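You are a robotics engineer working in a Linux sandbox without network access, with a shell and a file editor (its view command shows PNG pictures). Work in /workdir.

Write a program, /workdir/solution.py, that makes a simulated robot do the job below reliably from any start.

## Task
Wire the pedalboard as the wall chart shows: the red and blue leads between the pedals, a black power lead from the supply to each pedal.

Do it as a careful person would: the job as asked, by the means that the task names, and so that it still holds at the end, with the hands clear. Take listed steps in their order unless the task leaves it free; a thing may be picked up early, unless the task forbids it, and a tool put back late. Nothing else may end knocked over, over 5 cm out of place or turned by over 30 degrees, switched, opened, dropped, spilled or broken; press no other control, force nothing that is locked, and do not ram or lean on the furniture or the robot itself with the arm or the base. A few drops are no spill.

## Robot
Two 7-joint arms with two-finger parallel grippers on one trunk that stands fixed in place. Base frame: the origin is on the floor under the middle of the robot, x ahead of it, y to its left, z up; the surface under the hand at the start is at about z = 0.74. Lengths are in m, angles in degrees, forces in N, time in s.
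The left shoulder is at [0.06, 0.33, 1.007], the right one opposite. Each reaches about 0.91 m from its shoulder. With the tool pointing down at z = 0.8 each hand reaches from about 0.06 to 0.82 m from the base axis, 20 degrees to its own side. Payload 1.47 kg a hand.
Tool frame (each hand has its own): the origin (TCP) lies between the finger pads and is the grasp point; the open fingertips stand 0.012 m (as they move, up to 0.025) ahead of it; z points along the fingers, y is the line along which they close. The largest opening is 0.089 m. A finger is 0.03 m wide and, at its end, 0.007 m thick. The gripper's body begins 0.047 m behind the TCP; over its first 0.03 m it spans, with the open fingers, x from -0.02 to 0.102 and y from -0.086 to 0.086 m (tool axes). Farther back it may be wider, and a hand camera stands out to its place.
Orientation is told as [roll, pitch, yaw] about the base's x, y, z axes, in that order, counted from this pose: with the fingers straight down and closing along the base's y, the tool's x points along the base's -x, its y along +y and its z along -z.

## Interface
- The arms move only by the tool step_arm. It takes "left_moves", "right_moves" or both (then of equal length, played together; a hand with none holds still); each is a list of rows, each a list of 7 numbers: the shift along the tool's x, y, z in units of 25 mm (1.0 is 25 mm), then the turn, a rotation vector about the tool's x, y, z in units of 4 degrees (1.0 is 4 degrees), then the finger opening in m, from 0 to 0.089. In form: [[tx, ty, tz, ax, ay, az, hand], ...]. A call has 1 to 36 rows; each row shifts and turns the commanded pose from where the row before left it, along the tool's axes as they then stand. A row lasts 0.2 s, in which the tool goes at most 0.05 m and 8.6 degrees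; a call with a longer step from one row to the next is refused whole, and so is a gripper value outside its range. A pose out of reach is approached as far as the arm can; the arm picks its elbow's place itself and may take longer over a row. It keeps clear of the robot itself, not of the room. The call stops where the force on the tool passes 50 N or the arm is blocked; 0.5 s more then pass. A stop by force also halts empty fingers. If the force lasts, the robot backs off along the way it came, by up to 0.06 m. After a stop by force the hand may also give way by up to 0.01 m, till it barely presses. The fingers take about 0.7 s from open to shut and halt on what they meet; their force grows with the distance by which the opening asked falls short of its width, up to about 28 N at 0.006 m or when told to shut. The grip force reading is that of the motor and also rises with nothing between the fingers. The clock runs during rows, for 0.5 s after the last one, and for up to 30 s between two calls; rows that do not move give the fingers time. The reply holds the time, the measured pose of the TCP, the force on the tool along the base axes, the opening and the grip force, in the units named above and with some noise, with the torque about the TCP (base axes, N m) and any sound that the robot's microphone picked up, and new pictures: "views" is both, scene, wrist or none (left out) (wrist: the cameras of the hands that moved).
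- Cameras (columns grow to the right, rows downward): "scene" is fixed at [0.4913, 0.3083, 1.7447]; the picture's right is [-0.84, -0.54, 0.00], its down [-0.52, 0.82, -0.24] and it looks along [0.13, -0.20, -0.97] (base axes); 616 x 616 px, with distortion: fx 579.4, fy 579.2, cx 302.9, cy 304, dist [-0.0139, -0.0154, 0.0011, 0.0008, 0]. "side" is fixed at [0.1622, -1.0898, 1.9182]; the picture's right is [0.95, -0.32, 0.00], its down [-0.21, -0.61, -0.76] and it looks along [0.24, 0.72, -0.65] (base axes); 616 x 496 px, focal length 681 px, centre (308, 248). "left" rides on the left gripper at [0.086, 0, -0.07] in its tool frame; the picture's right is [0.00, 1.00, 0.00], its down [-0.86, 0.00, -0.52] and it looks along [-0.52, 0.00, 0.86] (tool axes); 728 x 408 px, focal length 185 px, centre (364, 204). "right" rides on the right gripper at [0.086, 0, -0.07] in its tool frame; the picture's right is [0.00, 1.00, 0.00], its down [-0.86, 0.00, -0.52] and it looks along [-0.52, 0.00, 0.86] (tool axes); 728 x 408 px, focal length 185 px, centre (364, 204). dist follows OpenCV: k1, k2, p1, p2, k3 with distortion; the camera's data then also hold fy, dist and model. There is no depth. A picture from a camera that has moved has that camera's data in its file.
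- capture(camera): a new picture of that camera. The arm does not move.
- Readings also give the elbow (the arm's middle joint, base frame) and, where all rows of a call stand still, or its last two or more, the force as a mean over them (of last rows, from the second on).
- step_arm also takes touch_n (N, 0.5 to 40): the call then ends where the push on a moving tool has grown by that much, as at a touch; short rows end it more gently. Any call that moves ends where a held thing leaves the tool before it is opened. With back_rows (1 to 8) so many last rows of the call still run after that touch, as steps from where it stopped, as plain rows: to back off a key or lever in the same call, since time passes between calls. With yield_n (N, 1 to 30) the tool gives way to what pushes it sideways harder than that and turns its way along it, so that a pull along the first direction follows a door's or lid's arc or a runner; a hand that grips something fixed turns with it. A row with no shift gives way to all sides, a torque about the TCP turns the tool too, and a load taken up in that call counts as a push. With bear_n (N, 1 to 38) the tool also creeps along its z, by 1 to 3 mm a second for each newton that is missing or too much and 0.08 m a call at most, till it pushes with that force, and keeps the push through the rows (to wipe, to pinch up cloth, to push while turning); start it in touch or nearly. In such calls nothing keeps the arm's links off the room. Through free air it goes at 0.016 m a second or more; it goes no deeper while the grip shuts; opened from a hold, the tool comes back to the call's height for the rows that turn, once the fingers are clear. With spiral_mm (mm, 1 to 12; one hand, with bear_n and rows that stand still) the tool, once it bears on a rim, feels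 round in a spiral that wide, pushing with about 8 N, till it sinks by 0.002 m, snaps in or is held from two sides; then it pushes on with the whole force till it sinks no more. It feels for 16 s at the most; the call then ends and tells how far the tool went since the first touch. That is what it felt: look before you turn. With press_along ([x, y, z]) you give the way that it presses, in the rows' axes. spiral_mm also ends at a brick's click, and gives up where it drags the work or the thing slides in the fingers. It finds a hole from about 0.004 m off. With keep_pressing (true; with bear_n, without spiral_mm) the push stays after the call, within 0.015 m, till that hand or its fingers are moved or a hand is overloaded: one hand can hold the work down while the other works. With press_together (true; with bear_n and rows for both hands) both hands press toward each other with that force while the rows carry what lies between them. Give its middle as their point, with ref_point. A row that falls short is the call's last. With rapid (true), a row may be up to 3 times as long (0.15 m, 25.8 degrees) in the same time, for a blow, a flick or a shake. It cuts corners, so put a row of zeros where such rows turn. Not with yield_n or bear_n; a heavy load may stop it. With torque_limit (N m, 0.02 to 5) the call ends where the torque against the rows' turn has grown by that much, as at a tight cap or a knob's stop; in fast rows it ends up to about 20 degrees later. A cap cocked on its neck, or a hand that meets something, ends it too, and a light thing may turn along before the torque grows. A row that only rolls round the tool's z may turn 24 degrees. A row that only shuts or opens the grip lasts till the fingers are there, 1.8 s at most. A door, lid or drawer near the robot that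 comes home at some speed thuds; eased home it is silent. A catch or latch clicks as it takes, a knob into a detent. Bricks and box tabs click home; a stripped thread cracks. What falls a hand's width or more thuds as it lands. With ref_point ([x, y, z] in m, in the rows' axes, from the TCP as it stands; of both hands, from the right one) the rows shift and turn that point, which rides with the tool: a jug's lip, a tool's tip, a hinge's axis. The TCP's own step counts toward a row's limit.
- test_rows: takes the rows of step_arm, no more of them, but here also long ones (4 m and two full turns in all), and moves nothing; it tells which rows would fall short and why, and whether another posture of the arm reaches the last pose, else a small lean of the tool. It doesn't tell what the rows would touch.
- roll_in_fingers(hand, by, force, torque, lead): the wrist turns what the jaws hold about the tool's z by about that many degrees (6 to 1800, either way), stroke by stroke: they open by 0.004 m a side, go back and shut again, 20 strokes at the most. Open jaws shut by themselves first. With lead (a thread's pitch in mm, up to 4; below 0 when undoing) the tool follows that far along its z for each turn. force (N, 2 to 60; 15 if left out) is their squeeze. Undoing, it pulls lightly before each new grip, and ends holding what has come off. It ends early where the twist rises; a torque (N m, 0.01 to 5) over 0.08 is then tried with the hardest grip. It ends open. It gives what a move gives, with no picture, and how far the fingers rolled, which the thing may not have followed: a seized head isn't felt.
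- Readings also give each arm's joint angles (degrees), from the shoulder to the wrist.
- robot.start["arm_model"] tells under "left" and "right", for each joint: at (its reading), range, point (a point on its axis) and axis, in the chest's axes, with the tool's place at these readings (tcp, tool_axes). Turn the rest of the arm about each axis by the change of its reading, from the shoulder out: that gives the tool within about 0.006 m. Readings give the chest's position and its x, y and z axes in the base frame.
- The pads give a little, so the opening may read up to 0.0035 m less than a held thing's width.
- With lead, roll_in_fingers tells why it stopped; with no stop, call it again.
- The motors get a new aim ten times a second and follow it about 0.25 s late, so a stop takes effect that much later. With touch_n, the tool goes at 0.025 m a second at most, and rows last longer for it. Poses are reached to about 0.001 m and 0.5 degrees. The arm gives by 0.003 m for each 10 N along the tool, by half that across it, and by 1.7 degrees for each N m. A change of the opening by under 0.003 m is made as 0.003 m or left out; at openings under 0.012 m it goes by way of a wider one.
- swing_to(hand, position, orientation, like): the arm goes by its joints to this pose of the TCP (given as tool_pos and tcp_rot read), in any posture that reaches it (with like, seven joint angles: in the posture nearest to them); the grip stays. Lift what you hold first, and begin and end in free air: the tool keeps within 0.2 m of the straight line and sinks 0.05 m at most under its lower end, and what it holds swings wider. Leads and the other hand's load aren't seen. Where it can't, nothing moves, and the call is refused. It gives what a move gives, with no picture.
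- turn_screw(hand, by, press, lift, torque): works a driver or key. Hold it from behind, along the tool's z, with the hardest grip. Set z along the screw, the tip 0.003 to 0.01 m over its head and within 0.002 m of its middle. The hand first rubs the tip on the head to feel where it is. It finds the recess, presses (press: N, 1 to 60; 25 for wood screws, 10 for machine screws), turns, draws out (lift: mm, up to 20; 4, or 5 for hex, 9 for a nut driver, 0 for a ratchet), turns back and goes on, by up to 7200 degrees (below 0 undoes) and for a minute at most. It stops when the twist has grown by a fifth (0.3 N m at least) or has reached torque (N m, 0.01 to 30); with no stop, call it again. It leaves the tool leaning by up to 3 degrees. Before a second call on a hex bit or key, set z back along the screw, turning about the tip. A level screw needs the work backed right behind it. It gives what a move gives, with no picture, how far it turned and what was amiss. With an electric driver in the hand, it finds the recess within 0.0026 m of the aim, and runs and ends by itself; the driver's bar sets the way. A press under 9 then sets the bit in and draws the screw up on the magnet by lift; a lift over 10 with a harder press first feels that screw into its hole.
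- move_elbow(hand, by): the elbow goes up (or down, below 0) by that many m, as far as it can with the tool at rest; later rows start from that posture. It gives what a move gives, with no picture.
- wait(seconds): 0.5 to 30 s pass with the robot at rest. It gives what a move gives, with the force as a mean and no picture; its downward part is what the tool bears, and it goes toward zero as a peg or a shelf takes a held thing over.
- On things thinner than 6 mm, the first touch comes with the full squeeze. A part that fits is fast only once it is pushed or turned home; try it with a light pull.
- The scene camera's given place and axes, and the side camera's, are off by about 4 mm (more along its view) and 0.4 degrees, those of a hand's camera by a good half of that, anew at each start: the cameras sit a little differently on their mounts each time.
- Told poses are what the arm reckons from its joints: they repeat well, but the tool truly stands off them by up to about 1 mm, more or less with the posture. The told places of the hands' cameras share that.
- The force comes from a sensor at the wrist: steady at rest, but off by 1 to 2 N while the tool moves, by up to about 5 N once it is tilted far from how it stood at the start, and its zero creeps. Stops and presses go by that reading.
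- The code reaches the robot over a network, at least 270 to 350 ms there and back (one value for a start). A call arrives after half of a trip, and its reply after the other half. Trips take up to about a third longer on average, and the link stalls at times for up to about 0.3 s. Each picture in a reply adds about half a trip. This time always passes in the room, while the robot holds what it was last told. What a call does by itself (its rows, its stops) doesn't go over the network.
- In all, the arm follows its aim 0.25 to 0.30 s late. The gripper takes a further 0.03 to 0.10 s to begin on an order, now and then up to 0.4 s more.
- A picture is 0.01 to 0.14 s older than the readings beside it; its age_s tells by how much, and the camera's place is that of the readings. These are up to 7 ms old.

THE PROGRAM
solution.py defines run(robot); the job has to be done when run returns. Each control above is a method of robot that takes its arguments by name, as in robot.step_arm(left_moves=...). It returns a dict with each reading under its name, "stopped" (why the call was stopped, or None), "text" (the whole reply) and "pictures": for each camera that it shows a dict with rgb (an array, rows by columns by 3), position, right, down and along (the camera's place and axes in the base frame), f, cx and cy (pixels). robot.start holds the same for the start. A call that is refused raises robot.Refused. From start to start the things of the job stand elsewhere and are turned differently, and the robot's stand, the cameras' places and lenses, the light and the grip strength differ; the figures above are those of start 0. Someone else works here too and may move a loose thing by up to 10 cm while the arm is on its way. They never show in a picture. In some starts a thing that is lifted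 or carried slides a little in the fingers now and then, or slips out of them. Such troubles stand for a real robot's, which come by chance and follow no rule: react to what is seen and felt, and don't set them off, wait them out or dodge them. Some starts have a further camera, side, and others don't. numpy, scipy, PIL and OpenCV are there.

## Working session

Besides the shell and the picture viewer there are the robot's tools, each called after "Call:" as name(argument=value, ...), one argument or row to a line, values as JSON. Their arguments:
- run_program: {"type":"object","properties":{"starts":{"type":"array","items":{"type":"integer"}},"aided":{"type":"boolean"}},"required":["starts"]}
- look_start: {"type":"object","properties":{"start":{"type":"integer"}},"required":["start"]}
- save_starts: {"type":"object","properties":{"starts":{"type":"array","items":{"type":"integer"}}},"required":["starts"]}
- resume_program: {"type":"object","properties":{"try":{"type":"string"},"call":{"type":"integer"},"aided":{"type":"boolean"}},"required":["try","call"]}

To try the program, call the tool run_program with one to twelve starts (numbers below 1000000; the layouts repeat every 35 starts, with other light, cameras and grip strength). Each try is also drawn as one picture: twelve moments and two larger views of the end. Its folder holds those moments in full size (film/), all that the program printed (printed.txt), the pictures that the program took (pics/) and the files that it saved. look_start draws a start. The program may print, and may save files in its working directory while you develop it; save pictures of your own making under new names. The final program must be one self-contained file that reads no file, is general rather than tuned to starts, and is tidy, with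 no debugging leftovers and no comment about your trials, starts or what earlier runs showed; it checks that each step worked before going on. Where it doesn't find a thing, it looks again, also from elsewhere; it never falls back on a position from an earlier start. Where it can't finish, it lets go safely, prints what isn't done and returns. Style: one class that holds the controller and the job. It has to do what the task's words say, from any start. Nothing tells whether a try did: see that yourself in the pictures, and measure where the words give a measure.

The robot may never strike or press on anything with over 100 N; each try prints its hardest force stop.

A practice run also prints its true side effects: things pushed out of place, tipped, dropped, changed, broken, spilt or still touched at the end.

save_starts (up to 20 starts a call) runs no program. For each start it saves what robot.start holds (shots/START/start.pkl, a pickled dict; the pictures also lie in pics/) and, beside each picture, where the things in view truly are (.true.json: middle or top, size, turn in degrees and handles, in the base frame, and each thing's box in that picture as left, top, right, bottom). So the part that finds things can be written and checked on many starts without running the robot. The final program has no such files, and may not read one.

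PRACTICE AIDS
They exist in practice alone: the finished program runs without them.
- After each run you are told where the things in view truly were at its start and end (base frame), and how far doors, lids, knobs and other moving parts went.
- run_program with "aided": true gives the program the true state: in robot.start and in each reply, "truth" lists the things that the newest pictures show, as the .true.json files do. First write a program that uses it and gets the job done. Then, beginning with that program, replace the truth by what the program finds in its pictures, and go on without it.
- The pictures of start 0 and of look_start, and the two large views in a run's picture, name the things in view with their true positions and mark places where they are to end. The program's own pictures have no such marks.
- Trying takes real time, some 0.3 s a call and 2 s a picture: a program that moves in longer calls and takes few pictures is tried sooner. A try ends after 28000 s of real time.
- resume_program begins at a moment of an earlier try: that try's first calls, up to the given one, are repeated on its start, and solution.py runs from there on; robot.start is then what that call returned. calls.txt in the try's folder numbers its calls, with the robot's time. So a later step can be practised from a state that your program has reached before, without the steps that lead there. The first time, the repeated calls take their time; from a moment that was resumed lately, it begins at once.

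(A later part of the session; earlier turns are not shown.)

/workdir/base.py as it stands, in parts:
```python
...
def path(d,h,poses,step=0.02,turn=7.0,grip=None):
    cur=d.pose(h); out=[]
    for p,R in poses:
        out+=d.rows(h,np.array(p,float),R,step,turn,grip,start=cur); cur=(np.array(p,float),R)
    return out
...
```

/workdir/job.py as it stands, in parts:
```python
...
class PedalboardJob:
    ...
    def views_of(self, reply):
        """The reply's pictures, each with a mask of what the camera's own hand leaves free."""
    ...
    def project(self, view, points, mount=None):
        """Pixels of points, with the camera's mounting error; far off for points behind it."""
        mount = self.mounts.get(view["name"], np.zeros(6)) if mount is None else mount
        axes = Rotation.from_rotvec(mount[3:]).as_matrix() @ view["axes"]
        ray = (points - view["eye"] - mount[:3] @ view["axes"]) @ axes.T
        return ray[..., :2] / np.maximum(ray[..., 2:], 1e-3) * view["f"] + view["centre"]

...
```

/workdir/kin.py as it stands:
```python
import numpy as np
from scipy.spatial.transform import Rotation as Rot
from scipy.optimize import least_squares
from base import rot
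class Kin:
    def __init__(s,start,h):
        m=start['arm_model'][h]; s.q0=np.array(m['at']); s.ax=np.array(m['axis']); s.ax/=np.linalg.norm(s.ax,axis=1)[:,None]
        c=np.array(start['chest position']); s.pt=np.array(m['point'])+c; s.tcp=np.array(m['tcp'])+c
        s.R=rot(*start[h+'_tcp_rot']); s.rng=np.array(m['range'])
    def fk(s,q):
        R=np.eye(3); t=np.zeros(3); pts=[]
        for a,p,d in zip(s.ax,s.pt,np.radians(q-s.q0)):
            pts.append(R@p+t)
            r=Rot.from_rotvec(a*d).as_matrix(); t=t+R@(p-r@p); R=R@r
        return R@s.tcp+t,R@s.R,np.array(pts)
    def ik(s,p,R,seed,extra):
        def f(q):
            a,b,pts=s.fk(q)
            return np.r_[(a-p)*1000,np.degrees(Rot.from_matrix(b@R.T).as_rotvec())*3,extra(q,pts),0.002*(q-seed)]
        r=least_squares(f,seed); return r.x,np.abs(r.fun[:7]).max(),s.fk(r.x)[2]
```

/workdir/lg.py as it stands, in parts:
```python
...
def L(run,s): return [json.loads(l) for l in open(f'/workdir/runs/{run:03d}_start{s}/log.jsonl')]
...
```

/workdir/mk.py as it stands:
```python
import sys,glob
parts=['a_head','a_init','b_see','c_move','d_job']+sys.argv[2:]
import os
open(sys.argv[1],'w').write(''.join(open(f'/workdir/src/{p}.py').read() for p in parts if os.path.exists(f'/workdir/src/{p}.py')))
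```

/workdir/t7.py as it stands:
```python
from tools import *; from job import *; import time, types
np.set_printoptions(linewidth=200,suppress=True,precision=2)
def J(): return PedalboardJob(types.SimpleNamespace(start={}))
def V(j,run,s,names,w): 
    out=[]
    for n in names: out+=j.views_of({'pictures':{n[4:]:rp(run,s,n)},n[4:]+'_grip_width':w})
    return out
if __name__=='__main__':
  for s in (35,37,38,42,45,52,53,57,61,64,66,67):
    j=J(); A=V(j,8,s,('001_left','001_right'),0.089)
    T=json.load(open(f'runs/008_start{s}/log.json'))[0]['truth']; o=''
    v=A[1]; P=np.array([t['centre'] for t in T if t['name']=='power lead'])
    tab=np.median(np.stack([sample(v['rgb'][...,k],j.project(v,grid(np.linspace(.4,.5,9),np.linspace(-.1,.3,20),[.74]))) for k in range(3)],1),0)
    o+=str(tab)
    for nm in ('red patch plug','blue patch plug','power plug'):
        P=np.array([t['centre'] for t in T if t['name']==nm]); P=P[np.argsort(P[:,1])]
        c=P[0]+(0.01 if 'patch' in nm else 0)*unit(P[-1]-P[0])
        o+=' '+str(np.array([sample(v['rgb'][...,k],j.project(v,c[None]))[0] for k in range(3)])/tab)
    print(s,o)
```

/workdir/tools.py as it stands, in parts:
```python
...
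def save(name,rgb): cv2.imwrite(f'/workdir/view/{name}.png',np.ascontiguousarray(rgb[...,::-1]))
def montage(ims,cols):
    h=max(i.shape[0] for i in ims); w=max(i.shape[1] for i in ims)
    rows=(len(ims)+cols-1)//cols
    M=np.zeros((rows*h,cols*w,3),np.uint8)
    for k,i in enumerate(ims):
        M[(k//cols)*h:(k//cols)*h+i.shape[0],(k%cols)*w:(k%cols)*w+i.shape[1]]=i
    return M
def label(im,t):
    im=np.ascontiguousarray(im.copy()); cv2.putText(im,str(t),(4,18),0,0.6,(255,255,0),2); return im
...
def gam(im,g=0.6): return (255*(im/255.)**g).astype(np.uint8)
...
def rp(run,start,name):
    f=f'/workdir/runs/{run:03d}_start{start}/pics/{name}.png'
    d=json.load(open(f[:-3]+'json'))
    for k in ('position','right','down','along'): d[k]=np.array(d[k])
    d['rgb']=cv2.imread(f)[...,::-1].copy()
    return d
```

```bash
cd /workdir && cat > t10.py <<'E'
from lg import *; from base import rot
from scipy.spatial.transform import Rotation as Rot
np.set_printoptions(linewidth=200,suppress=True,precision=0)
def jac(K,q):
    R=np.eye(3); t=np.zeros(3); A=[];P=[]
    for a,p,d in zip(K.ax,K.pt,np.radians(q-K.q0)):
        P.append(R@p+t); A.append(R@a)
        r=Rot.from_rotvec(a*d).as_matrix(); t=t+R@(p-r@p); R=R@r
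    tcp=R@K.tcp+t; A=np.array(A);P=np.array(P)
    return tcp,R@K.R,np.r_[np.cross(A,tcp-P).T,A.T],P
def sim(K,q,rows,null=None):
    p,R,_,_=jac(K,q); T=np.diag([-1,1,-1.]); q=q.copy()
    for r in rows:
        for k in range(2):
            p=p+R@T@np.array(r[:3])*0.0125 if k==0 else p+R0@T@np.array(r[:3])*0.0125
            if k==0: R0=R
            R=R@T@Rot.from_rotvec(np.radians(np.array(r[3:6])*2)).as_matrix()@T
            for it in range(3):
                a,b,J,_=jac(K,q); e=np.r_[p-a,Rot.from_matrix(R@b.T).as_rotvec()]
                Ji=np.linalg.pinv(J); dq=Ji@e
                if null is not None and it==0: dq=dq+(np.eye(7)-Ji@J)@null(q)
                q=q+np.degrees(dq)
    return q
if __name__=='__main__':
  G=L(12,8); K=Kin(G[0],'left')
  for n in (1,5,8,9,10,12,13,14,15,22,23,24,40,41,42):
    q0=np.array(G[n-1]['left_joint angles']); q1=np.array(G[n]['left_joint angles'])
    q=sim(K,q0,G[n]['args']['left_moves'])
    print(n,q0,'->',q1,'sim',q,'e',np.array([K.fk(x)[2][3,1] for x in (q0,q1,q)])*1e3)
E
python t10.py
```

```text
1 [-34. -30.  20. 120.  10.  88. 164.] -> [-20. -14.  35. 120.   8.  72. 146.] sim [-40. -43.  35. 106.  24. 109. 220.] e [258. 292. 199.]
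5 [-48. -26.  63. 146.  35.  31. -12.] -> [ -27.   -2.   27.  124.    9.   70. -154.] sim [-107.  -58.   91.  107.   46.   88.  120.] e [218. 326. 106.]
8 [  97.   13.  -99.  124.   20.   73. -163.] -> [  77.   27.  -89.  134.   36.   51. -126.] sim [ 139.   46. -147.  144.   23.   79. -232.] e [265. 210. 188.]
9 [  77.   27.  -89.  134.   36.   51. -126.] -> [  57.   32.  -68.  135.   46.   42. -131.] sim [  93.   30. -106.  130.   32.   63. -126.] e [210. 214. 196.]
10 [  57.   32.  -68.  135.   46.   42. -131.] -> [  54.   33.  -64.  135.   49.   41. -132.] sim [  60.   30.  -72.  135.   43.   44. -129.] e [214. 214. 215.]
12 [  54.   33.  -64.  135.   49.   41. -132.] -> [ 150.   -3. -136.  136.   -3.   41. -163.] sim [ 20.  55. -56. 121.  69.  46. -72.] e [213. 325. 282.]
13 [ 150.   -3. -136.  136.   -3.   41. -163.] -> [ 146.  -15. -133.  135.  -19.   36. -152.] sim [ 150.    6. -136.  136.    6.   49. -170.] e [325. 359. 301.]
14 [ 146.  -15. -133.  135.  -19.   36. -152.] -> [ 143.  -17. -130.  133.  -22.   37. -150.] sim [ 145.  -14. -132.  136.  -18.   36. -152.] e [359. 369. 356.]
15 [ 143.  -17. -130.  133.  -22.   37. -150.] -> [ 144.  -20. -132.  130.  -24.   39. -149.] sim [ 142.  -14. -129.  136.  -19.   36. -151.] e [369. 375. 363.]
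22 [ 147.  -22. -133.  126.  -27.   43. -146.] -> [ 141.  -14. -125.  125.  -17.   50. -153.] sim [ 153.  -31. -141.  125.  -37.   36. -140.] e [377. 358. 385.]
23 [ 141.  -14. -125.  125.  -17.   50. -153.] -> [ 136.   16. -129.  133.   22.   72. -155.] sim [ 164.  -51. -138.   79.  -38.   80. -176.] e [358. 267. 365.]
24 [ 136.   16. -129.  133.   22.   72. -155.] -> [ 141.  -17. -117.  127.  -33.   51.  -65.] sim [ 157.   36. -133.  136.   27.   62. -181.] e [267. 361. 239.]
40 [  79.    9.  -77.  120.   17.   72. -156.] -> [  94.    6.  -54.  135.   -7.   37. -114.] sim [  54.   42.  -63.   76.   31.   75. -145.] e [283. 267. 183.]
41 [  94.    6.  -54.  135.   -7.   37. -114.] -> [ 88.  22. -57. 120.  24.  50. -73.] sim [  88.    7.  -44.  131.    7.   44. -192.] e [267. 193. 257.]
42 [ 88.  22. -57. 120.  24.  50. -73.] -> [ 81.  30. -48. 122.  34.  42. -82.] sim [ 93.  16. -63. 113.  17.  60. -65.] e [193. 160. 222.]
```

```bash
cd /workdir && grep -n "def rot" -A4 base.py; sed -i 's/T=np.diag(\[-1,1,-1.\])/T=np.eye(3)/' t10.py; python t10.py
```

```text
5:def rot(roll=0., pitch=0., yaw=0.):
6-    return Rot.from_euler('xyz', [roll, pitch, yaw], degrees=True).as_matrix() @ DOWN
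7-class Dev:
8-    def __init__(s, robot):
9-        s.robot = robot; s.now = robot.start
1 [-34. -30.  20. 120.  10.  88. 164.] -> [-20. -14.  35. 120.   8.  72. 146.] sim [-21. -14.  35. 120.   8.  72. 146.] e [258. 292. 292.]
5 [-48. -26.  63. 146.  35.  31. -12.] -> [ -27.   -2.   27.  124.    9.   70. -154.] sim [ -32.   -2.   32.  124.    9.   71. -154.] e [218. 326. 325.]
8 [  97.   13.  -99.  124.   20.   73. -163.] -> [  77.   27.  -89.  134.   36.   51. -126.] sim [  77.   28.  -89.  134.   36.   51. -126.] e [265. 210. 208.]
9 [  77.   27.  -89.  134.   36.   51. -126.] -> [  57.   32.  -68.  135.   46.   42. -131.] sim [  57.   32.  -68.  135.   46.   42. -131.] e [210. 214. 213.]
10 [  57.   32.  -68.  135.   46.   42. -131.] -> [  54.   33.  -64.  135.   49.   41. -132.] sim [  54.   33.  -64.  135.   49.   41. -133.] e [214. 214. 212.]
12 [  54.   33.  -64.  135.   49.   41. -132.] -> [ 150.   -3. -136.  136.   -3.   41. -163.] sim [  84.    7.  -70.  136.   10.   42. -173.] e [213. 325. 280.]
13 [ 150.   -3. -136.  136.   -3.   41. -163.] -> [ 146.  -15. -133.  135.  -19.   36. -152.] sim [ 152.  -13. -139.  135.  -15.   36. -155.] e [325. 359. 349.]
14 [ 146.  -15. -133.  135.  -19.   36. -152.] -> [ 143.  -17. -130.  133.  -22.   37. -150.] sim [ 146.  -16. -133.  133.  -20.   37. -151.] e [359. 369. 363.]
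15 [ 143.  -17. -130.  133.  -22.   37. -150.] -> [ 144.  -20. -132.  130.  -24.   39. -149.] sim [ 145.  -20. -132.  130.  -24.   39. -149.] e [369. 375. 374.]
22 [ 147.  -22. -133.  126.  -27.   43. -146.] -> [ 141.  -14. -125.  125.  -17.   50. -153.] sim [ 141.  -13. -126.  125.  -17.   50. -154.] e [377. 358. 358.]
23 [ 141.  -14. -125.  125.  -17.   50. -153.] -> [ 136.   16. -129.  133.   22.   72. -155.] sim [ 136.   16. -129.  133.   22.   72. -155.] e [358. 267. 266.]
24 [ 136.   16. -129.  133.   22.   72. -155.] -> [ 141.  -17. -117.  127.  -33.   51.  -65.] sim [ 141.  -17. -117.  127.  -32.   51.  -65.] e [267. 361. 360.]
40 [  79.    9.  -77.  120.   17.   72. -156.] -> [  94.    6.  -54.  135.   -7.   37. -114.] sim [ 101.    7.  -61.  135.   -4.   37. -116.] e [283. 267. 261.]
41 [  94.    6.  -54.  135.   -7.   37. -114.] -> [ 88.  22. -57. 120.  24.  50. -73.] sim [ 87.  22. -56. 120.  23.  50. -72.] e [267. 193. 196.]
42 [ 88.  22. -57. 120.  24.  50. -73.] -> [ 81.  30. -48. 122.  34.  42. -82.] sim [ 80.  30. -48. 123.  34.  42. -82.] e [193. 160. 161.]
```

```bash
cd /workdir && for s in 70 13; do echo == $s; grep -v -E "chosen|refit" runs/012_start$s/notes.txt | sed -E 's/ t=[0-9]+//; s/([0-9]\.[0-9]{4})/\1/g' | awk '/socket/{printf "\n"} {printf "%s | ", $0}' | sed -E 's/\[[^]]*\] ([0-9.]+) \[[0-9.-]+ [0-9.-]+ ([0-9.]+) 0.0 ([0-9.-]+) [0-9.-]+\]/\1 z\2 p\3/; s/grasp \[[^]]*\]/grasp/; s/([0-9]+\.[0-9])[0-9]{3} \|/\1 |/g' | cut -c1-330 | head -24; done; cut -c1-110 runs/012_start70/printed.txt | head -20
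```

```text
== 70

5 socket compressor IN | 8 fits 0.4062 z748.7 p-1.3 0.5 | 11 grasp 0.0 | 15 probe 0.0037 -0.0 | 16 slide 0.0176 1.0 | 17 push 0.0282 13.5 | 18 push 0.0287 17.0 | 19 push 0.0286 17.9 | 
24 socket compressor IN | 27 fits 0.4375 z746.6 p-0.5 0.2 | 
29 socket compressor IN | 32 fits 0.4375 z747.3 p2.8 0.4 | 35 grasp 0.0 | 39 probe 0.0033 -0.1 | 40 slide 0.0122 0.2 | 41 push 0.0281 11.8 | 42 push 0.0290 15.8 | 43 push 0.0307 16.5 | 
48 socket compressor IN | 52 fits 0.5625 z747.3 p1.3 0.6 | 55 grasp 0.0 | 59 probe 0.0040 0.0 | 60 slide 0.0162 5.6 | 61 push 0.0256 16.6 | 62 push 0.0279 16.4 | 63 push 0.0327 10.8 | 
68 socket tuner OUT | 72 fits 0.6250 z747.1 p2.3 0.5 | 75 grasp 0.0 | 79 probe 0.0037 0.0 | 80 slide 0.0097 0.6 | 81 push 0.0273 11.6 | 82 push 0.0301 15.1 | 83 push 0.0310 13.3 | 
88 socket tuner OUT | 92 fits 0.4688 z747.5 p0.6 0.4 | 95 grasp 0.0 | 
102 socket tuner OUT | 106 fits 0.5938 z748.3 p1.2 0.6 | 109 grasp 0.0 | 113 probe 0.0045 0.2 | 114 slide 0.0135 -3.1 | 115 push 0.0269 9.0 | 116 push 0.0319 9.3 | 
119 socket overdrive IN | 123 fits 0.4375 z747.2 p1.0 0.5 | 126 grasp 0.0 | 129 probe 0.0033 2.0 | 130 slide 0.0170 3.1 | 131 push 0.0296 9.1 | 132 push 0.0312 9.2 | 
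135 socket compressor OUT | 138 fits 0.2812 z750.1 p3.0 0.2 | 
138 socket compressor OUT | 141 fits 0.3125 z748.6 p2.8 0.3 | 
141 socket compressor OUT | 144 fits 0.3750 z748.0 p2.7 0.4 | 
144 socket compressor OUT | 147 fits 0.4688 z745.1 p0.1 0.2 | 150 grasp 0.0 | 153 probe 0.0014 0.0 | 154 spiral 0.0084 0.5 | 155 slide 0.0084 -0.0 | 156 push 0.0252 14.0 | 157 push 0.0303 12.7 | 158 push 0.0318 11.4 | 
162 socket supply 3 | 165 fits 0.8077 z744.1 p0.3 0.7 | 168 grasp 0.0 | 171 probe -0.0018 0.2 | 172 spiral 0.0031 1.7 | 173 push 0.0081 11.7 | 
176 socket tuner 9V | 180 fits 0.8077 z745.9 p1.7 0.5 | 183 grasp 0.0 | 186 probe 0.0010 1.0 | 187 spiral 0.0041 1.4 | 188 push 0.0084 5.7 | 
191 socket supply 2 | 
194 socket supply 2 | 
195 socket supply 2 | 
196 socket supply 2 | 
197 socket compressor 9V | 
198 socket compressor 9V | 
199 socket compressor 9V | 
200 socket compressor 9V | 
201 socket supply 1 | 
== 13

5 socket compressor IN | 11 grasp 0.0 | 14 probe 0.0036 0.2 | 15 slide 0.0154 6.2 | 16 push 0.0289 9.5 | 17 push 0.0307 9.6 | 18 push 0.0338 9.8 | 
21 socket tuner OUT | 25 fits 0.5000 z748.5 p3.6 0.3 | 28 grasp 0.0 | 31 probe 0.0032 -0.1 | 32 slide 0.0053 0.3 | 33 push 0.0259 10.8 | 34 push 0.0300 13.0 | 35 push 0.0319 14.1 | 
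39 socket tuner OUT | 43 fits 0.5312 z749.6 p4.2 0.4 | 46 grasp 0.0 | 49 probe -0.0005 -0.0 | 50 spiral 0.0060 0.7 | 51 slide 0.0061 0.2 | 52 push 0.0276 10.8 | 53 push 0.0312 9.6 | 54 push 0.0314 13.2 | 
58 socket tuner OUT | 62 fits 0.3750 z748.6 p-1.1 0.5 | 
62 socket tuner OUT | 66 fits 0.2812 z748.6 p2.7 0.5 | 
66 socket overdrive IN | 69 fits 0.5312 z748.4 p-0.5 0.4 | 72 grasp 0.0 | 75 probe 0.0032 -0.2 | 76 slide 0.0163 5.4 | 77 push 0.0295 8.8 | 78 push 0.0318 9.5 | 79 push 0.0324 9.3 | 
83 socket overdrive IN | 87 fits 0.5312 z747.7 p1.0 0.4 | 90 grasp 0.0 | 93 probe 0.0039 0.3 | 94 slide 0.0157 4.7 | 95 push 0.0298 8.5 | 96 push 0.0315 9.5 | 97 push 0.0330 9.5 | 
100 socket compressor OUT | 104 fits 0.3125 z746.2 p-0.2 0.2 | 
104 socket compressor OUT | 108 fits 0.3750 z744.8 p0.7 0.2 | 
108 socket compressor OUT | 111 fits 0.3750 z747.0 p-0.5 0.2 | 
111 socket compressor OUT | 
112 socket supply 3 | 
113 socket supply 3 | 
114 socket supply 3 | 
115 socket supply 3 | 
116 socket tuner 9V | 
117 socket tuner 9V | 123 grasp 0.0 | 126 probe -0.0005 0.0 | 127 spiral 0.0046 3.5 | 128 push 0.0093 9.0 | 
131 socket supply 2 | 135 fits 0.8462 z747.3 p1.2 0.6 | 138 grasp 0.0 | 141 probe -0.0016 -0.0 | 142 spiral 0.0031 2.4 | 143 push 0.0079 8.5 | 
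146 socket compressor 9V | 151 grasp 0.0 | 154 probe 0.0022 1.5 | 155 push 0.0085 6.6 | 
158 socket supply 1 | 162 fits 0.9231 z744.3 p-0.8 0.8 | 165 grasp 0.0 | 168 probe -0.0020 0.0 | 169 spiral 0.0040 0.5 | 170 push 0.0049 14.9 | 171 push 0.0087 13.4 | 
174 socket overdrive 9V | 
176 socket overdrive 9V | 181 grasp 0.0 | 184 probe 0.0009 1.2 | 185 spiral 0.0037 2.2 | 186 push 0.0085 10.2 | 
compressor IN: the plug did not snap into compressor IN
compressor IN: the left hand did not arrive (stopped in row 5 (left hand): the force on the tool passed its li
compressor IN: the plug did not snap into compressor IN
compressor IN: the plug did not snap into compressor IN
tuner OUT: the plug did not snap into tuner OUT
tuner OUT: the board was not found
compressor OUT: the blue plug's outline is unclear
compressor OUT: the blue plug's outline is unclear
compressor OUT: the blue plug's outline is unclear
compressor OUT: the plug did not snap into compressor OUT
supply 2: the right hand did not arrive (None)
supply 2: the left hand did not arrive (stopped in row 5 (left hand): the force on the tool passed its limit a
supply 2: the left hand did not arrive (stopped in row 3 (left hand): the force on the tool passed its limit a
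supply 2: the left hand did not arrive (stopped in row 3 (left hand): the force on the tool passed its limit a
compressor 9V: the left hand did not arrive (stopped in row 3 (left hand): the force on the tool passed its li
compressor 9V: the left hand did not arrive (stopped in row 3 (left hand): the force on the tool passed its li
compressor 9V: the left hand did not arrive (stopped in row 3 (left hand): the force on the tool passed its li
compressor 9V: the left hand did not arrive (stopped in row 3 (left hand): the force on the tool passed its li
supply 1: the left hand did not arrive (stopped in row 3 (left hand): the force on the tool passed its limit a
supply 1: the left hand did not arrive (stopped in row 3 (left hand): the force on the tool passed its limit a
```

View /workdir/runs/012_start70/film.png

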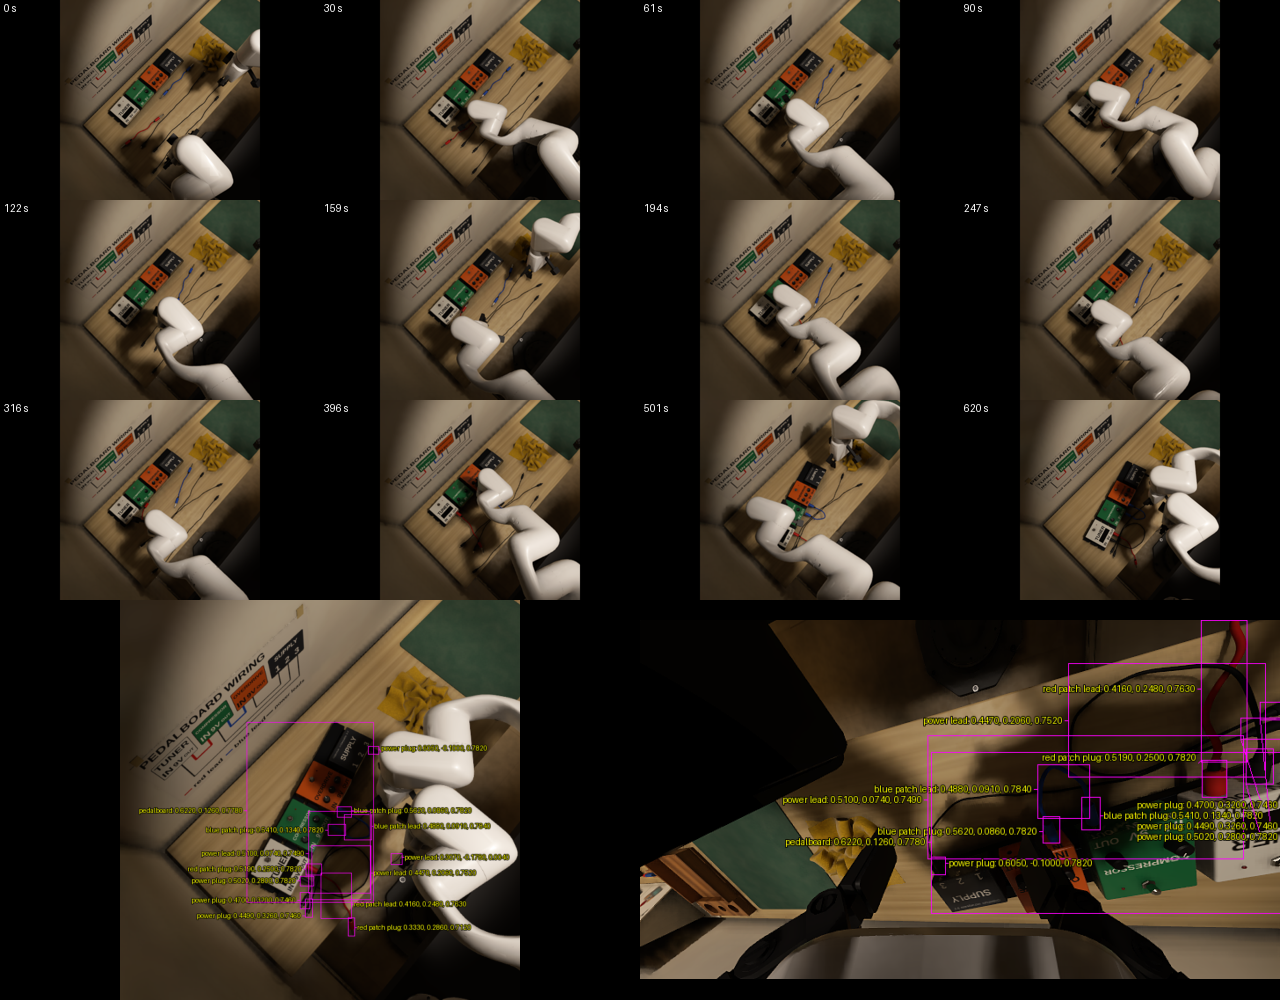

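```bash
cd /workdir && cat > t11.py <<'E'
from lg import *
import re
for s in (70,13,24):
    G=L(12,s); N={}
    for l in open(f'runs/012_start{s}/notes.txt'):
        w=l.split()
        if w[2] in('push','spiral','slide','probe'): N[int(w[0])]=' '.join(w[2:])
    print(s,[(e['n'],re.findall('heard.*',e['text'])[0][7:],N.get(e['n'])) for e in G if 'heard' in e['text']])
e=[e for e in L(12,13) if e['n']==21 or e['n']==22]
for x in e:
    for t in x.get('truth',[]):
        if 'red' in t['name'] or 'board' in t['name']: print(x['n'],t)
print([k for k in L(12,13)[18]]); print(L(12,13)[18]['text'])
E
python t11.py | cut -c1-1500
```

```text
70 [(116, 'snap', 'push 0.0319 9.3194'), (132, 'snap', 'push 0.0312 9.2430'), (160, 'thud, thud', None), (173, 'snap', 'push 0.0081 11.7761'), (188, 'snap', 'push 0.0084 5.7008')]
13 [(18, 'snap', 'push 0.0338 9.8198'), (97, 'snap', 'push 0.0330 9.5495'), (128, 'snap', 'push 0.0093 9.0394'), (143, 'snap', 'push 0.0079 8.5493'), (155, 'snap', 'push 0.0085 6.6370'), (171, 'snap', 'push 0.0087 13.4543'), (186, 'snap', 'push 0.0085 10.2647')]
24 [(17, 'snap', 'push 0.0323 11.0657'), (78, 'snap', 'push 0.0295 12.8807')]
21 {'name': 'red patch lead', 'centre': [0.488, 0.232, 0.766], 'corners': [[0.414, 0.23, 0.753], [0.414, 0.23, 0.753], [0.561, 0.234, 0.782], [0.561, 0.234, 0.782]], 'top_z': 0.782}
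21 {'name': 'red patch plug', 'centre': [0.594, 0.234, 0.782], 'size': [0.014, 0.014, 0.07], 'yaw': 80.0, 'tilt': 90, 'foot_top_z': [0.774, 0.789]}
21 {'name': 'red patch plug', 'centre': [0.381, 0.228, 0.748], 'size': [0.014, 0.014, 0.07], 'yaw': -154.0, 'tilt': 81, 'foot_top_z': [0.735, 0.761]}
21 {'name': 'pedalboard', 'centre': [0.662, 0.139, 0.778], 'size': [0.5, 0.125, 0.077], 'yaw': -90.0, 'tilt': 0, 'foot_top_z': [0.74, 0.817]}
22 {'name': 'red patch lead', 'centre': [0.488, 0.232, 0.766], 'corners': [[0.414, 0.23, 0.753], [0.414, 0.23, 0.753], [0.561, 0.234, 0.782], [0.561, 0.234, 0.782]], 'top_z': 0.782}
22 {'name': 'red patch plug', 'centre': [0.594, 0.234, 0.782], 'size': [0.014, 0.014, 0.07], 'yaw': 80.0, 'tilt': 90, 'foot_top_z': [0.774, 0.789]}
22 {'name': 'red patch plug', 'centre': [0.381, 0.228, 0.748], 'size': [0.014, 0.014, 0.07], 'yaw': -154.0, 'tilt': 81, 'foot_top_z': [0.735, 0.761]}
['stopped', 'text', 'time_s', 'left_tool_pos', 'left_tcp_rot', 'left_wrist_force', 'left_ft_torque', 'left_grip_width', 'left_grip_force', 'left_joint angles', 'left_elbow', 'right_tool_pos', 'right_tcp_rot', 'right_wrist_force', 'right_ft_torque', 'right_grip_width', 'right_grip_force', 'right_joint angles', 'right_elbow', "left joints allow a turn about the tool's z of", 'chest position', 'chest axes', 'heard', 'truth', 'call', 'n', 'args', 'pics']
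time_s: 47.8
left_tool_pos: [0.5828, 0.2341, 0.8016]
left_tcp_rot: [0.1, 0.2, 0.4]
left_wrist_force: [-9.7, -2.0, 4.4]
left_ft_torque: [-0.03, 0.0, -0.08]
left_grip_width: 0.014
left_grip_force: 28.0
left_joint angles: [25.0, 25.6, -15.5, 113.2, 9.7, 42.8, -175.9]
left_elbow: [0.222, 0.27, 1.2489]
right_tool_pos: [0.4185, -0.3802, 0.9999]
right_tcp_rot: [-0.2, 0.0, -20.2]
right_wrist_force: [-0.1, 0.0, -0.4]
right_ft_torque: [0.0, -0.02, 0.0]
right_grip_width: 0.0888
right_grip_force: 0.0
right_joint angles: [18.4, -24.0, -22.7, 133.0, -9.8, 69.7, -158.8]
right_elbow: [-0.005, -0.373, 1.2941]
left joints allow a turn about the tool's z of: [0.0, -360.0]
chest position: [-0.0004, -0.0, 1.007]
chest axes: [[1.0, 0.0, 0.0003], [0.0, 1.0, 0.0001], [-0.0003, -0.0001, 1.0]]
heard: snap
```

```bash
cd /workdir && python lg.py 12 70 12 24 | cut -c1-150;  python lg.py 12 70 168 176 right| cut -c1-150
```

```text
12 42 step_ 36 L [512, 175, 948] [0, 0, 25] F [0, 0, 0] J7 -138 e 297 c 280  
13 44 step_ 8 L [593, 177, 843] [0, 0, 3] F [0, 0, 0] J7 -175 e 217 c 211  
       refit [722.6 90.7 740.0 0.0 0.0 3.3] [-1.4 -0.3 0.0 0.0 0.0 0.5] (43, 0.3412698412698413)
14 46 step_ 4 L [604, 177, 801] [0, 0, 3] F [0, 0, 0] J7 -175 e 212 c 206  
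15 48 step_ 5 L [612, 178, 802] [0, 0, 4] F [0, 0, 0] J7 -172 e 229 c 221  
       probe 0.0037 -0.0058
16 50 step_ 5 L [626, 178, 801] [0, 0, 4] F [-1, -2, -2] J7 -172 e 228 c 220  
       slide 0.0176 1.0968
17 51 step_ 2 L [636, 179, 801] [0, 1, 4] F [-14, 0, 3] J7 -172 e 227 c 220  
       push 0.0282 13.5945
18 52 step_ 1 L [637, 179, 801] [0, 1, 4] F [-17, 0, 4] J7 -172 e 227 c 220  
       push 0.0287 17.0597
19 53 step_ 1 L [637, 178, 802] [0, 1, 4] F [-18, 0, 5] J7 -172 e 228 c 220  
       push 0.0286 17.9524
20 61 step_ 36 L [550, 196, 888] [0, 1, 164] F [0, 0, 0] J7 -7 e 265 c 255  
21 66 step_ 17 L [568, 184, 786] [1, 0, -101] F [0, 0, 0] J7 73 e 190 c 187  
22 68 step_ 8 L [560, 183, 766] [0, 0, -100] F [0, 0, 0] J7 72 e 186 c 184  
23 69 step_ 1 L [560, 183, 766] [0, 0, -100] F [0, 0, 0] J7 73 e 184 c 183  
24 71 step_ 5 L [560, 186, 865] [0, 0, -101] F [0, 0, 0] J7 79 e 219 c 213  
       socket compressor IN
168 516 step_ 1 R [534, -166, 766] [0, 0, -70] F [0, 0, 0]  
       grasp [535.9 -170.6 746.0 0.0 0.0 -70.1] 0.0115
169 520 step_ 16 R [577, -109, 845] [0, 0, 15] F [0, 0, 0]  
       refit [619.8 127.4 740.0 0.0 0.0 15.0] [0.8 0.6 0.0 0.0 0.0 -0.2] (68, 0.5230769230769231)
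170 522 step_ 4 R [589, -105, 803] [0, 0, 15] F [0, 0, 0]  
171 523 step_ 5 R [590, -104, 802] [0, 0, 15] F [0, 0, 0] 4 (right hand): the force on the tool changed by as much as  
       probe -0.0018 0.2121
172 532 step_ 3 R [595, -103, 803] [1, 1, 15] F [-1, 0, 0] 3 (right hand): it sank and bears again, or is held from two 
       spiral 0.0031 1.7197
173 533 step_ 1 R [600, -102, 803] [1, 1, 15] F [-11, -4, 6]  SNAP
       push 0.0081 11.7761
174 534 step_ 1 R [600, -102, 802] [1, 1, 16] F [2, 1, -2]  
175 535 step_ 1 R [599, -102, 803] [1, 1, 16] F [1, 0, 0]  
176 537 step_ 4 R [597, -104, 865] [1, 1, 16] F [0, 0, 0]  
       socket tuner 9V
```

```bash
cd /workdir && cat > tr.py <<'E'
from lg import *
def track(run,s,name):
    last=None
    for e in L(run,s):
        c=[(t['centre'],t.get('yaw')) for t in e.get('truth',[]) if t['name']==name]
        if c and (last is None or len(c)!=len(last) or np.abs(np.array([x[0] for x in c])-np.array([x[0] for x in last])).max()>0.0025):
            print(e['n'],'%.0f'%e['time_s'],c); last=c
if __name__=='__main__': track(int(sys.argv[1]),int(sys.argv[2]),sys.argv[3])
E
for s in 70 13 24; do echo == $s; python tr.py 12 $s pedalboard | head -14; done;  python lg.py 12 70 36 47 | cut -c1-150; python lg.py 12 70 60 67 | cut -c1-150
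```

```text
== 70
2 6 [([0.727, 0.088, 0.778], -87.0)]
83 256 [([0.73, 0.089, 0.778], -88.0)]
156 480 [([0.733, 0.088, 0.778], -88.0)]
159 487 [([0.635, 0.133, 0.778], -78.0)]
162 497 [([0.622, 0.126, 0.778], -75.0)]
== 13
2 9 [([0.662, 0.139, 0.778], -90.0)]
33 83 [([0.674, 0.139, 0.778], -93.0)]
34 84 [([0.677, 0.138, 0.778], -93.0)]
52 138 [([0.69, 0.137, 0.778], -97.0)]
== 24
2 6 [([0.761, 0.176, 0.778], -85.0)]
54 143 [([0.764, 0.176, 0.778], -86.0)]
57 149 [([0.719, 0.197, 0.778], -79.0)]
93 250 [([0.722, 0.198, 0.778], -79.0)]
94 252 [([0.725, 0.198, 0.778], -79.0)]
96 258 [([0.608, 0.222, 0.782], -64.0)]
117 318 [([0.611, 0.223, 0.782], -63.0)]
135 370 [([0.615, 0.226, 0.782], -61.0)]
150 412 [([0.612, 0.229, 0.782], -59.0)]
165 458 [([0.615, 0.231, 0.782], -58.0)]
36 122 step_ 36 L [511, 176, 953] [0, 0, 18] F [0, 0, 0] J7 -145 e 303 c 285  
37 125 step_ 7 L [594, 177, 845] [0, 0, 3] F [0, 0, 0] J7 -175 e 217 c 211  
       refit [722.3 90.4 740.0 0.0 0.0 3.5] [-1.7 -0.7 0.0 0.0 0.0 0.7] (39, 0.3023255813953488)
38 127 step_ 4 L [604, 176, 803] [0, 0, 3] F [0, 0, 0] J7 -175 e 214 c 207  
39 129 step_ 5 L [611, 177, 802] [0, 0, 3] F [0, 0, 0] J7 -172 e 229 c 221  
       probe 0.0033 -0.1180
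40 131 step_ 5 L [620, 178, 802] [0, 0, 3] F [0, 0, 0] J7 -172 e 229 c 221 5 (left hand): the force on the tool changed by as much as w 
       slide 0.0122 0.2934
41 132 step_ 2 L [636, 178, 802] [0, 0, 3] F [-12, 2, 6] J7 -172 e 228 c 221  
       push 0.0281 11.8450
42 134 step_ 1 L [636, 179, 802] [0, 1, 3] F [-16, 2, 7] J7 -172 e 229 c 221  
       push 0.0290 15.8498
43 135 step_ 1 L [638, 179, 802] [0, 1, 3] F [-17, 2, 6] J7 -172 e 229 c 221  
       push 0.0307 16.5606
44 143 step_ 36 L [540, 198, 887] [0, 1, 164] F [0, 0, 0] J7 -6 e 273 c 262  
45 147 step_ 16 L [548, 188, 788] [1, 0, -108] F [0, 0, 0] J7 69 e 204 c 201  
46 149 step_ 7 L [541, 188, 769] [0, 0, -108] F [0, 0, 0] J7 68 e 199 c 196 7 (left hand): the force on the tool changed by as much as w 
47 151 step_ 1 L [541, 188, 769] [0, 0, -108] F [0, 0, 0] J7 68 e 199 c 196  
60 192 step_ 5 L [624, 178, 805] [0, 0, 3] F [-6, 0, 2] J7 -172 e 230 c 222  
       slide 0.0162 5.6197
61 193 step_ 2 L [633, 179, 803] [0, 1, 3] F [-17, 1, 5] J7 -172 e 228 c 221  
       push 0.0256 16.6244
62 194 step_ 1 L [636, 179, 803] [0, 1, 3] F [-16, 2, 5] J7 -172 e 229 c 221  
       push 0.0279 16.4718
63 195 step_ 1 L [640, 180, 803] [0, 1, 3] F [-11, 1, 2] J7 -173 e 229 c 221  
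       push 0.0327 10.8520
64 203 step_ 36 L [536, 201, 890] [0, 0, 167] F [0, 0, 0] J7 -3 e 277 c 266  
65 207 step_ 16 L [543, 193, 791] [0, 0, -104] F [0, 0, 0] J7 74 e 215 c 210  
66 210 step_ 8 L [537, 194, 769] [0, 0, -104] F [0, 0, 0] J7 72 e 210 c 206  
67 211 step_ 1 L [537, 194, 770] [0, 0, -104] F [0, 0, 0] J7 72 e 210 c 206  
```

```bash
cd /workdir && cat > ov.py <<'E'
from t7 import *
from lg import L
import glob,os
def picsof(run,s):
    """call number -> {camera: picture}"""
    G=L(run,s); files=sorted(glob.glob(f'/workdir/runs/{run:03d}_start{s}/pics/*.json')); files=[f for f in files if 'true' not in f]
    nums=sorted({os.path.basename(f).split('_')[0] for f in files},key=int)
    calls=[e for e in G if e['pics']]
    assert len(nums)==len(calls),(len(nums),len(calls))
    return {e['n']:(k,e) for k,e in zip(nums,calls)}
def views(j,run,s,P,n,only=None):
    k,e=P[n]; return j.views_of(dict(e,pictures={c:rp(run,s,f'{k}_{c}') for c in e['pics'] if only in (None,c)}))
def crop(j,v,c,size=0.045,out=300):
    p=j.project(v,c[None])[0]; r=size*v['f']/((c-v['eye'])@v['axes'][2]); k=out/(2*r)
    M=np.array([[k,0,out/2-k*p[0]],[0,k,out/2-k*p[1]]])
    return np.ascontiguousarray(gam(cv2.warpAffine(v['rgb'],M,(out,out),flags=cv2.INTER_CUBIC).clip(0,255))),M
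if __name__=='__main__':
  ims=[]
  for s,ns,col in ((13,(24,25,42,43),'red'),(13,(68,69,103,104),'blue'),(70,(7,8,71,72),'red')):
    j=J(); P=picsof(12,s)
    for n in ns:
        if n not in P: print('no',n,list(P)); continue
        v=views(j,12,s,P,n,'left')[0]; e=P[n][1]
        T=[t for t in e['truth'] if t['name']==col+' patch plug']; t=min(T,key=lambda t:math.dist(t['centre'][:2],e['left_tool_pos'][:2]))
        ims.append(label(crop(j,v,np.array(t['centre']),0.06,360)[0],f"{s}/{n} t{t['tilt']}"))
  save('a',montage(ims,4))
E
python mk.py job.py; python ov.py
```

```text
(no output)
```

View /workdir/view/a.png

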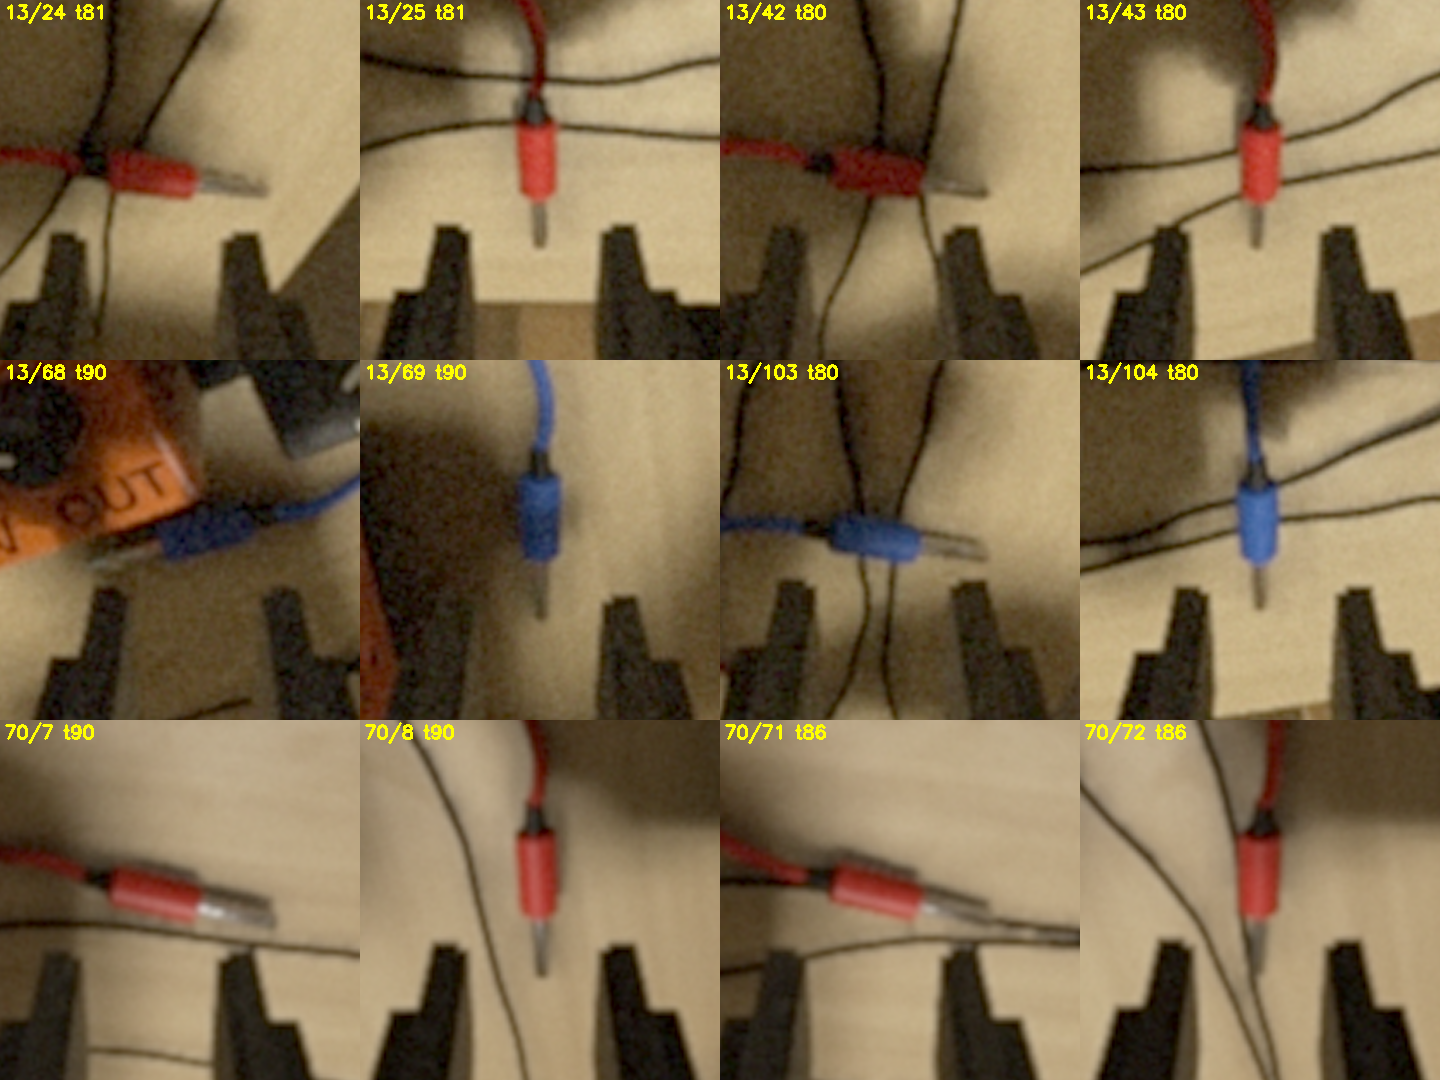

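```bash
cd /workdir && cat > t11.py <<'E'
from lg import *
import re
np.set_printoptions(suppress=True,precision=1)
for s in (70,13,8,24):
    G=L(12,s)
    for k,e in enumerate(G):
        if 'spiral_mm' in e['args']:
            h='left' if 'left_moves' in e['args'] else 'right'
            p=lambda e:np.array(e[h+'_tool_pos'])*1e3
            print(s,k,h,'z before %.1f'%p(G[k-2])[2],'probe',p(G[k-1])-p(G[k-2]),'spiral',p(e)-p(G[k-2]),'next',p(G[k+1])-p(G[k-2]),G[k+1][h+'_wrist_force'],e[h+'_tcp_rot'],'%.0fs'%(e['time_s']-G[k-1]['time_s']))
print(G[15]['stopped']); print([e['stopped'] for e in G if e['stopped'] and 'changed by' in e['stopped']][0])
E
python t11.py | cut -c1-260
```

```text
70 154 left z before 803.1 probe [ 6.8 -0.4  1.3] spiral [13.8 -0.8  4.3] next [13.8 -0.7  4.3] [-0.5, -0.2, -0.5] [0.0, 0.4, 1.7] 4s
70 172 right z before 803.0 probe [ 1.6  1.1 -0.7] spiral [ 6.4  2.1 -0.3] next [11.3  3.1 -0.3] [-10.8, -3.9, 5.8] [1.0, 0.7, 15.4] 8s
70 187 left z before 805.0 probe [ 4.8  1.3 -2. ] spiral [ 7.9  1.8 -1.5] next [12.   3.  -1.4] [-5.9, -1.4, 2.0] [1.5, 1.2, 14.3] 7s
13 50 left z before 803.4 probe [ 4.1 -0.6 -0.2] spiral [10.5 -1.2  4.3] next [10.6 -1.2  4.3] [-0.7, 0.3, -0.8] [6.7, 0.6, -3.9] 5s
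13 127 left z before 803.4 probe [ 3.5 -2.3  0.4] spiral [ 8.6 -2.9  0.5] next [13.3 -3.5  0.5] [-9.2, 0.0, 2.4] [13.9, 1.2, -6.6] 17s
13 142 right z before 800.9 probe [ 2.1 -1.3  1.6] spiral [ 6.8 -1.4  1.6] next [11.6 -1.9  1.7] [-9.9, -1.9, 3.4] [-1.5, 0.2, -6.4] 9s
13 169 right z before 801.9 probe [ 2.7 -0.3  0.3] spiral [ 8.6 -2.2  2.8] next [ 9.5 -2.2  2.8] [-16.4, -4.6, 7.5] [-2.4, 4.1, -6.9] 12s
13 185 left z before 804.4 probe [ 4.7 -1.9  0.1] spiral [ 7.5 -2.1  0.6] next [12.3 -2.8  0.5] [-10.2, 2.8, 5.6] [0.4, 0.9, -6.3] 9s
8 64 right z before 801.7 probe [ 2.9 -2.6 -0.2] spiral [ 9.2 -3.9  1.9] next [ 9.6 -3.8  2.1] [-15.2, -3.5, 8.3] [2.0, 3.2, 0.7] 12s
8 80 left z before 801.9 probe [ 6.5 -0.9  0.3] spiral [ 9.6 -1.2  1.1] next [10.4 -1.3  1.3] [-13.0, -0.8, 5.8] [7.9, 1.6, 0.3] 8s
8 120 left z before 800.9 probe [7.1 0.9 1.1] spiral [9.7 1.4 1. ] next [10.7  1.5  1. ] [-12.7, 1.1, 6.6] [-0.8, 0.7, 0.2] 9s
8 136 right z before 802.8 probe [ 2.9 -0.6 -0.2] spiral [ 9.7 -2.6  1.9] next [10.  -2.3  2.1] [-13.5, -4.6, 7.1] [2.0, 3.7, 1.9] 10s
24 52 left z before 800.6 probe [7.3 1.1 1.1] spiral [14.9  1.8  2.5] next [15.   1.8  2.5] [-0.5, -0.4, -0.6] [3.4, 0.3, 4.4] 4s
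24 91 left z before 803.5 probe [ 6.1  0.2 -0.4] spiral [13.1  3.8  3.4] next [13.2  3.7  3.4] [0.0, -0.3, -0.7] [0.3, 0.3, 11.3] 5s
24 117 right z before 803.5 probe [3.7 1.2 0.1] spiral [9.3 4.2 4.6] next [11.   5.2  3.8] [-5.1, -2.5, 0.8] [-0.2, 0.6, 24.0] 8s
24 135 right z before 803.6 probe [4.2 3.6 1.8] spiral [9.  5.8 4.7] next [10.5  7.1  4.5] [-5.6, -3.5, 1.2] [-0.1, 0.3, 26.8] 8s
24 165 right z before 804.8 probe [5.1 3.  0.5] spiral [10.   9.3  3.1] next [10.3  9.5  3.3] [-5.5, -3.4, 0.9] [3.1, 0.7, 28.7] 9s
None
stopped in row 3 (left hand): the force on the tool changed by as much as was asked; the commanded pose now lies on the row's line, as far along as the tool got
```

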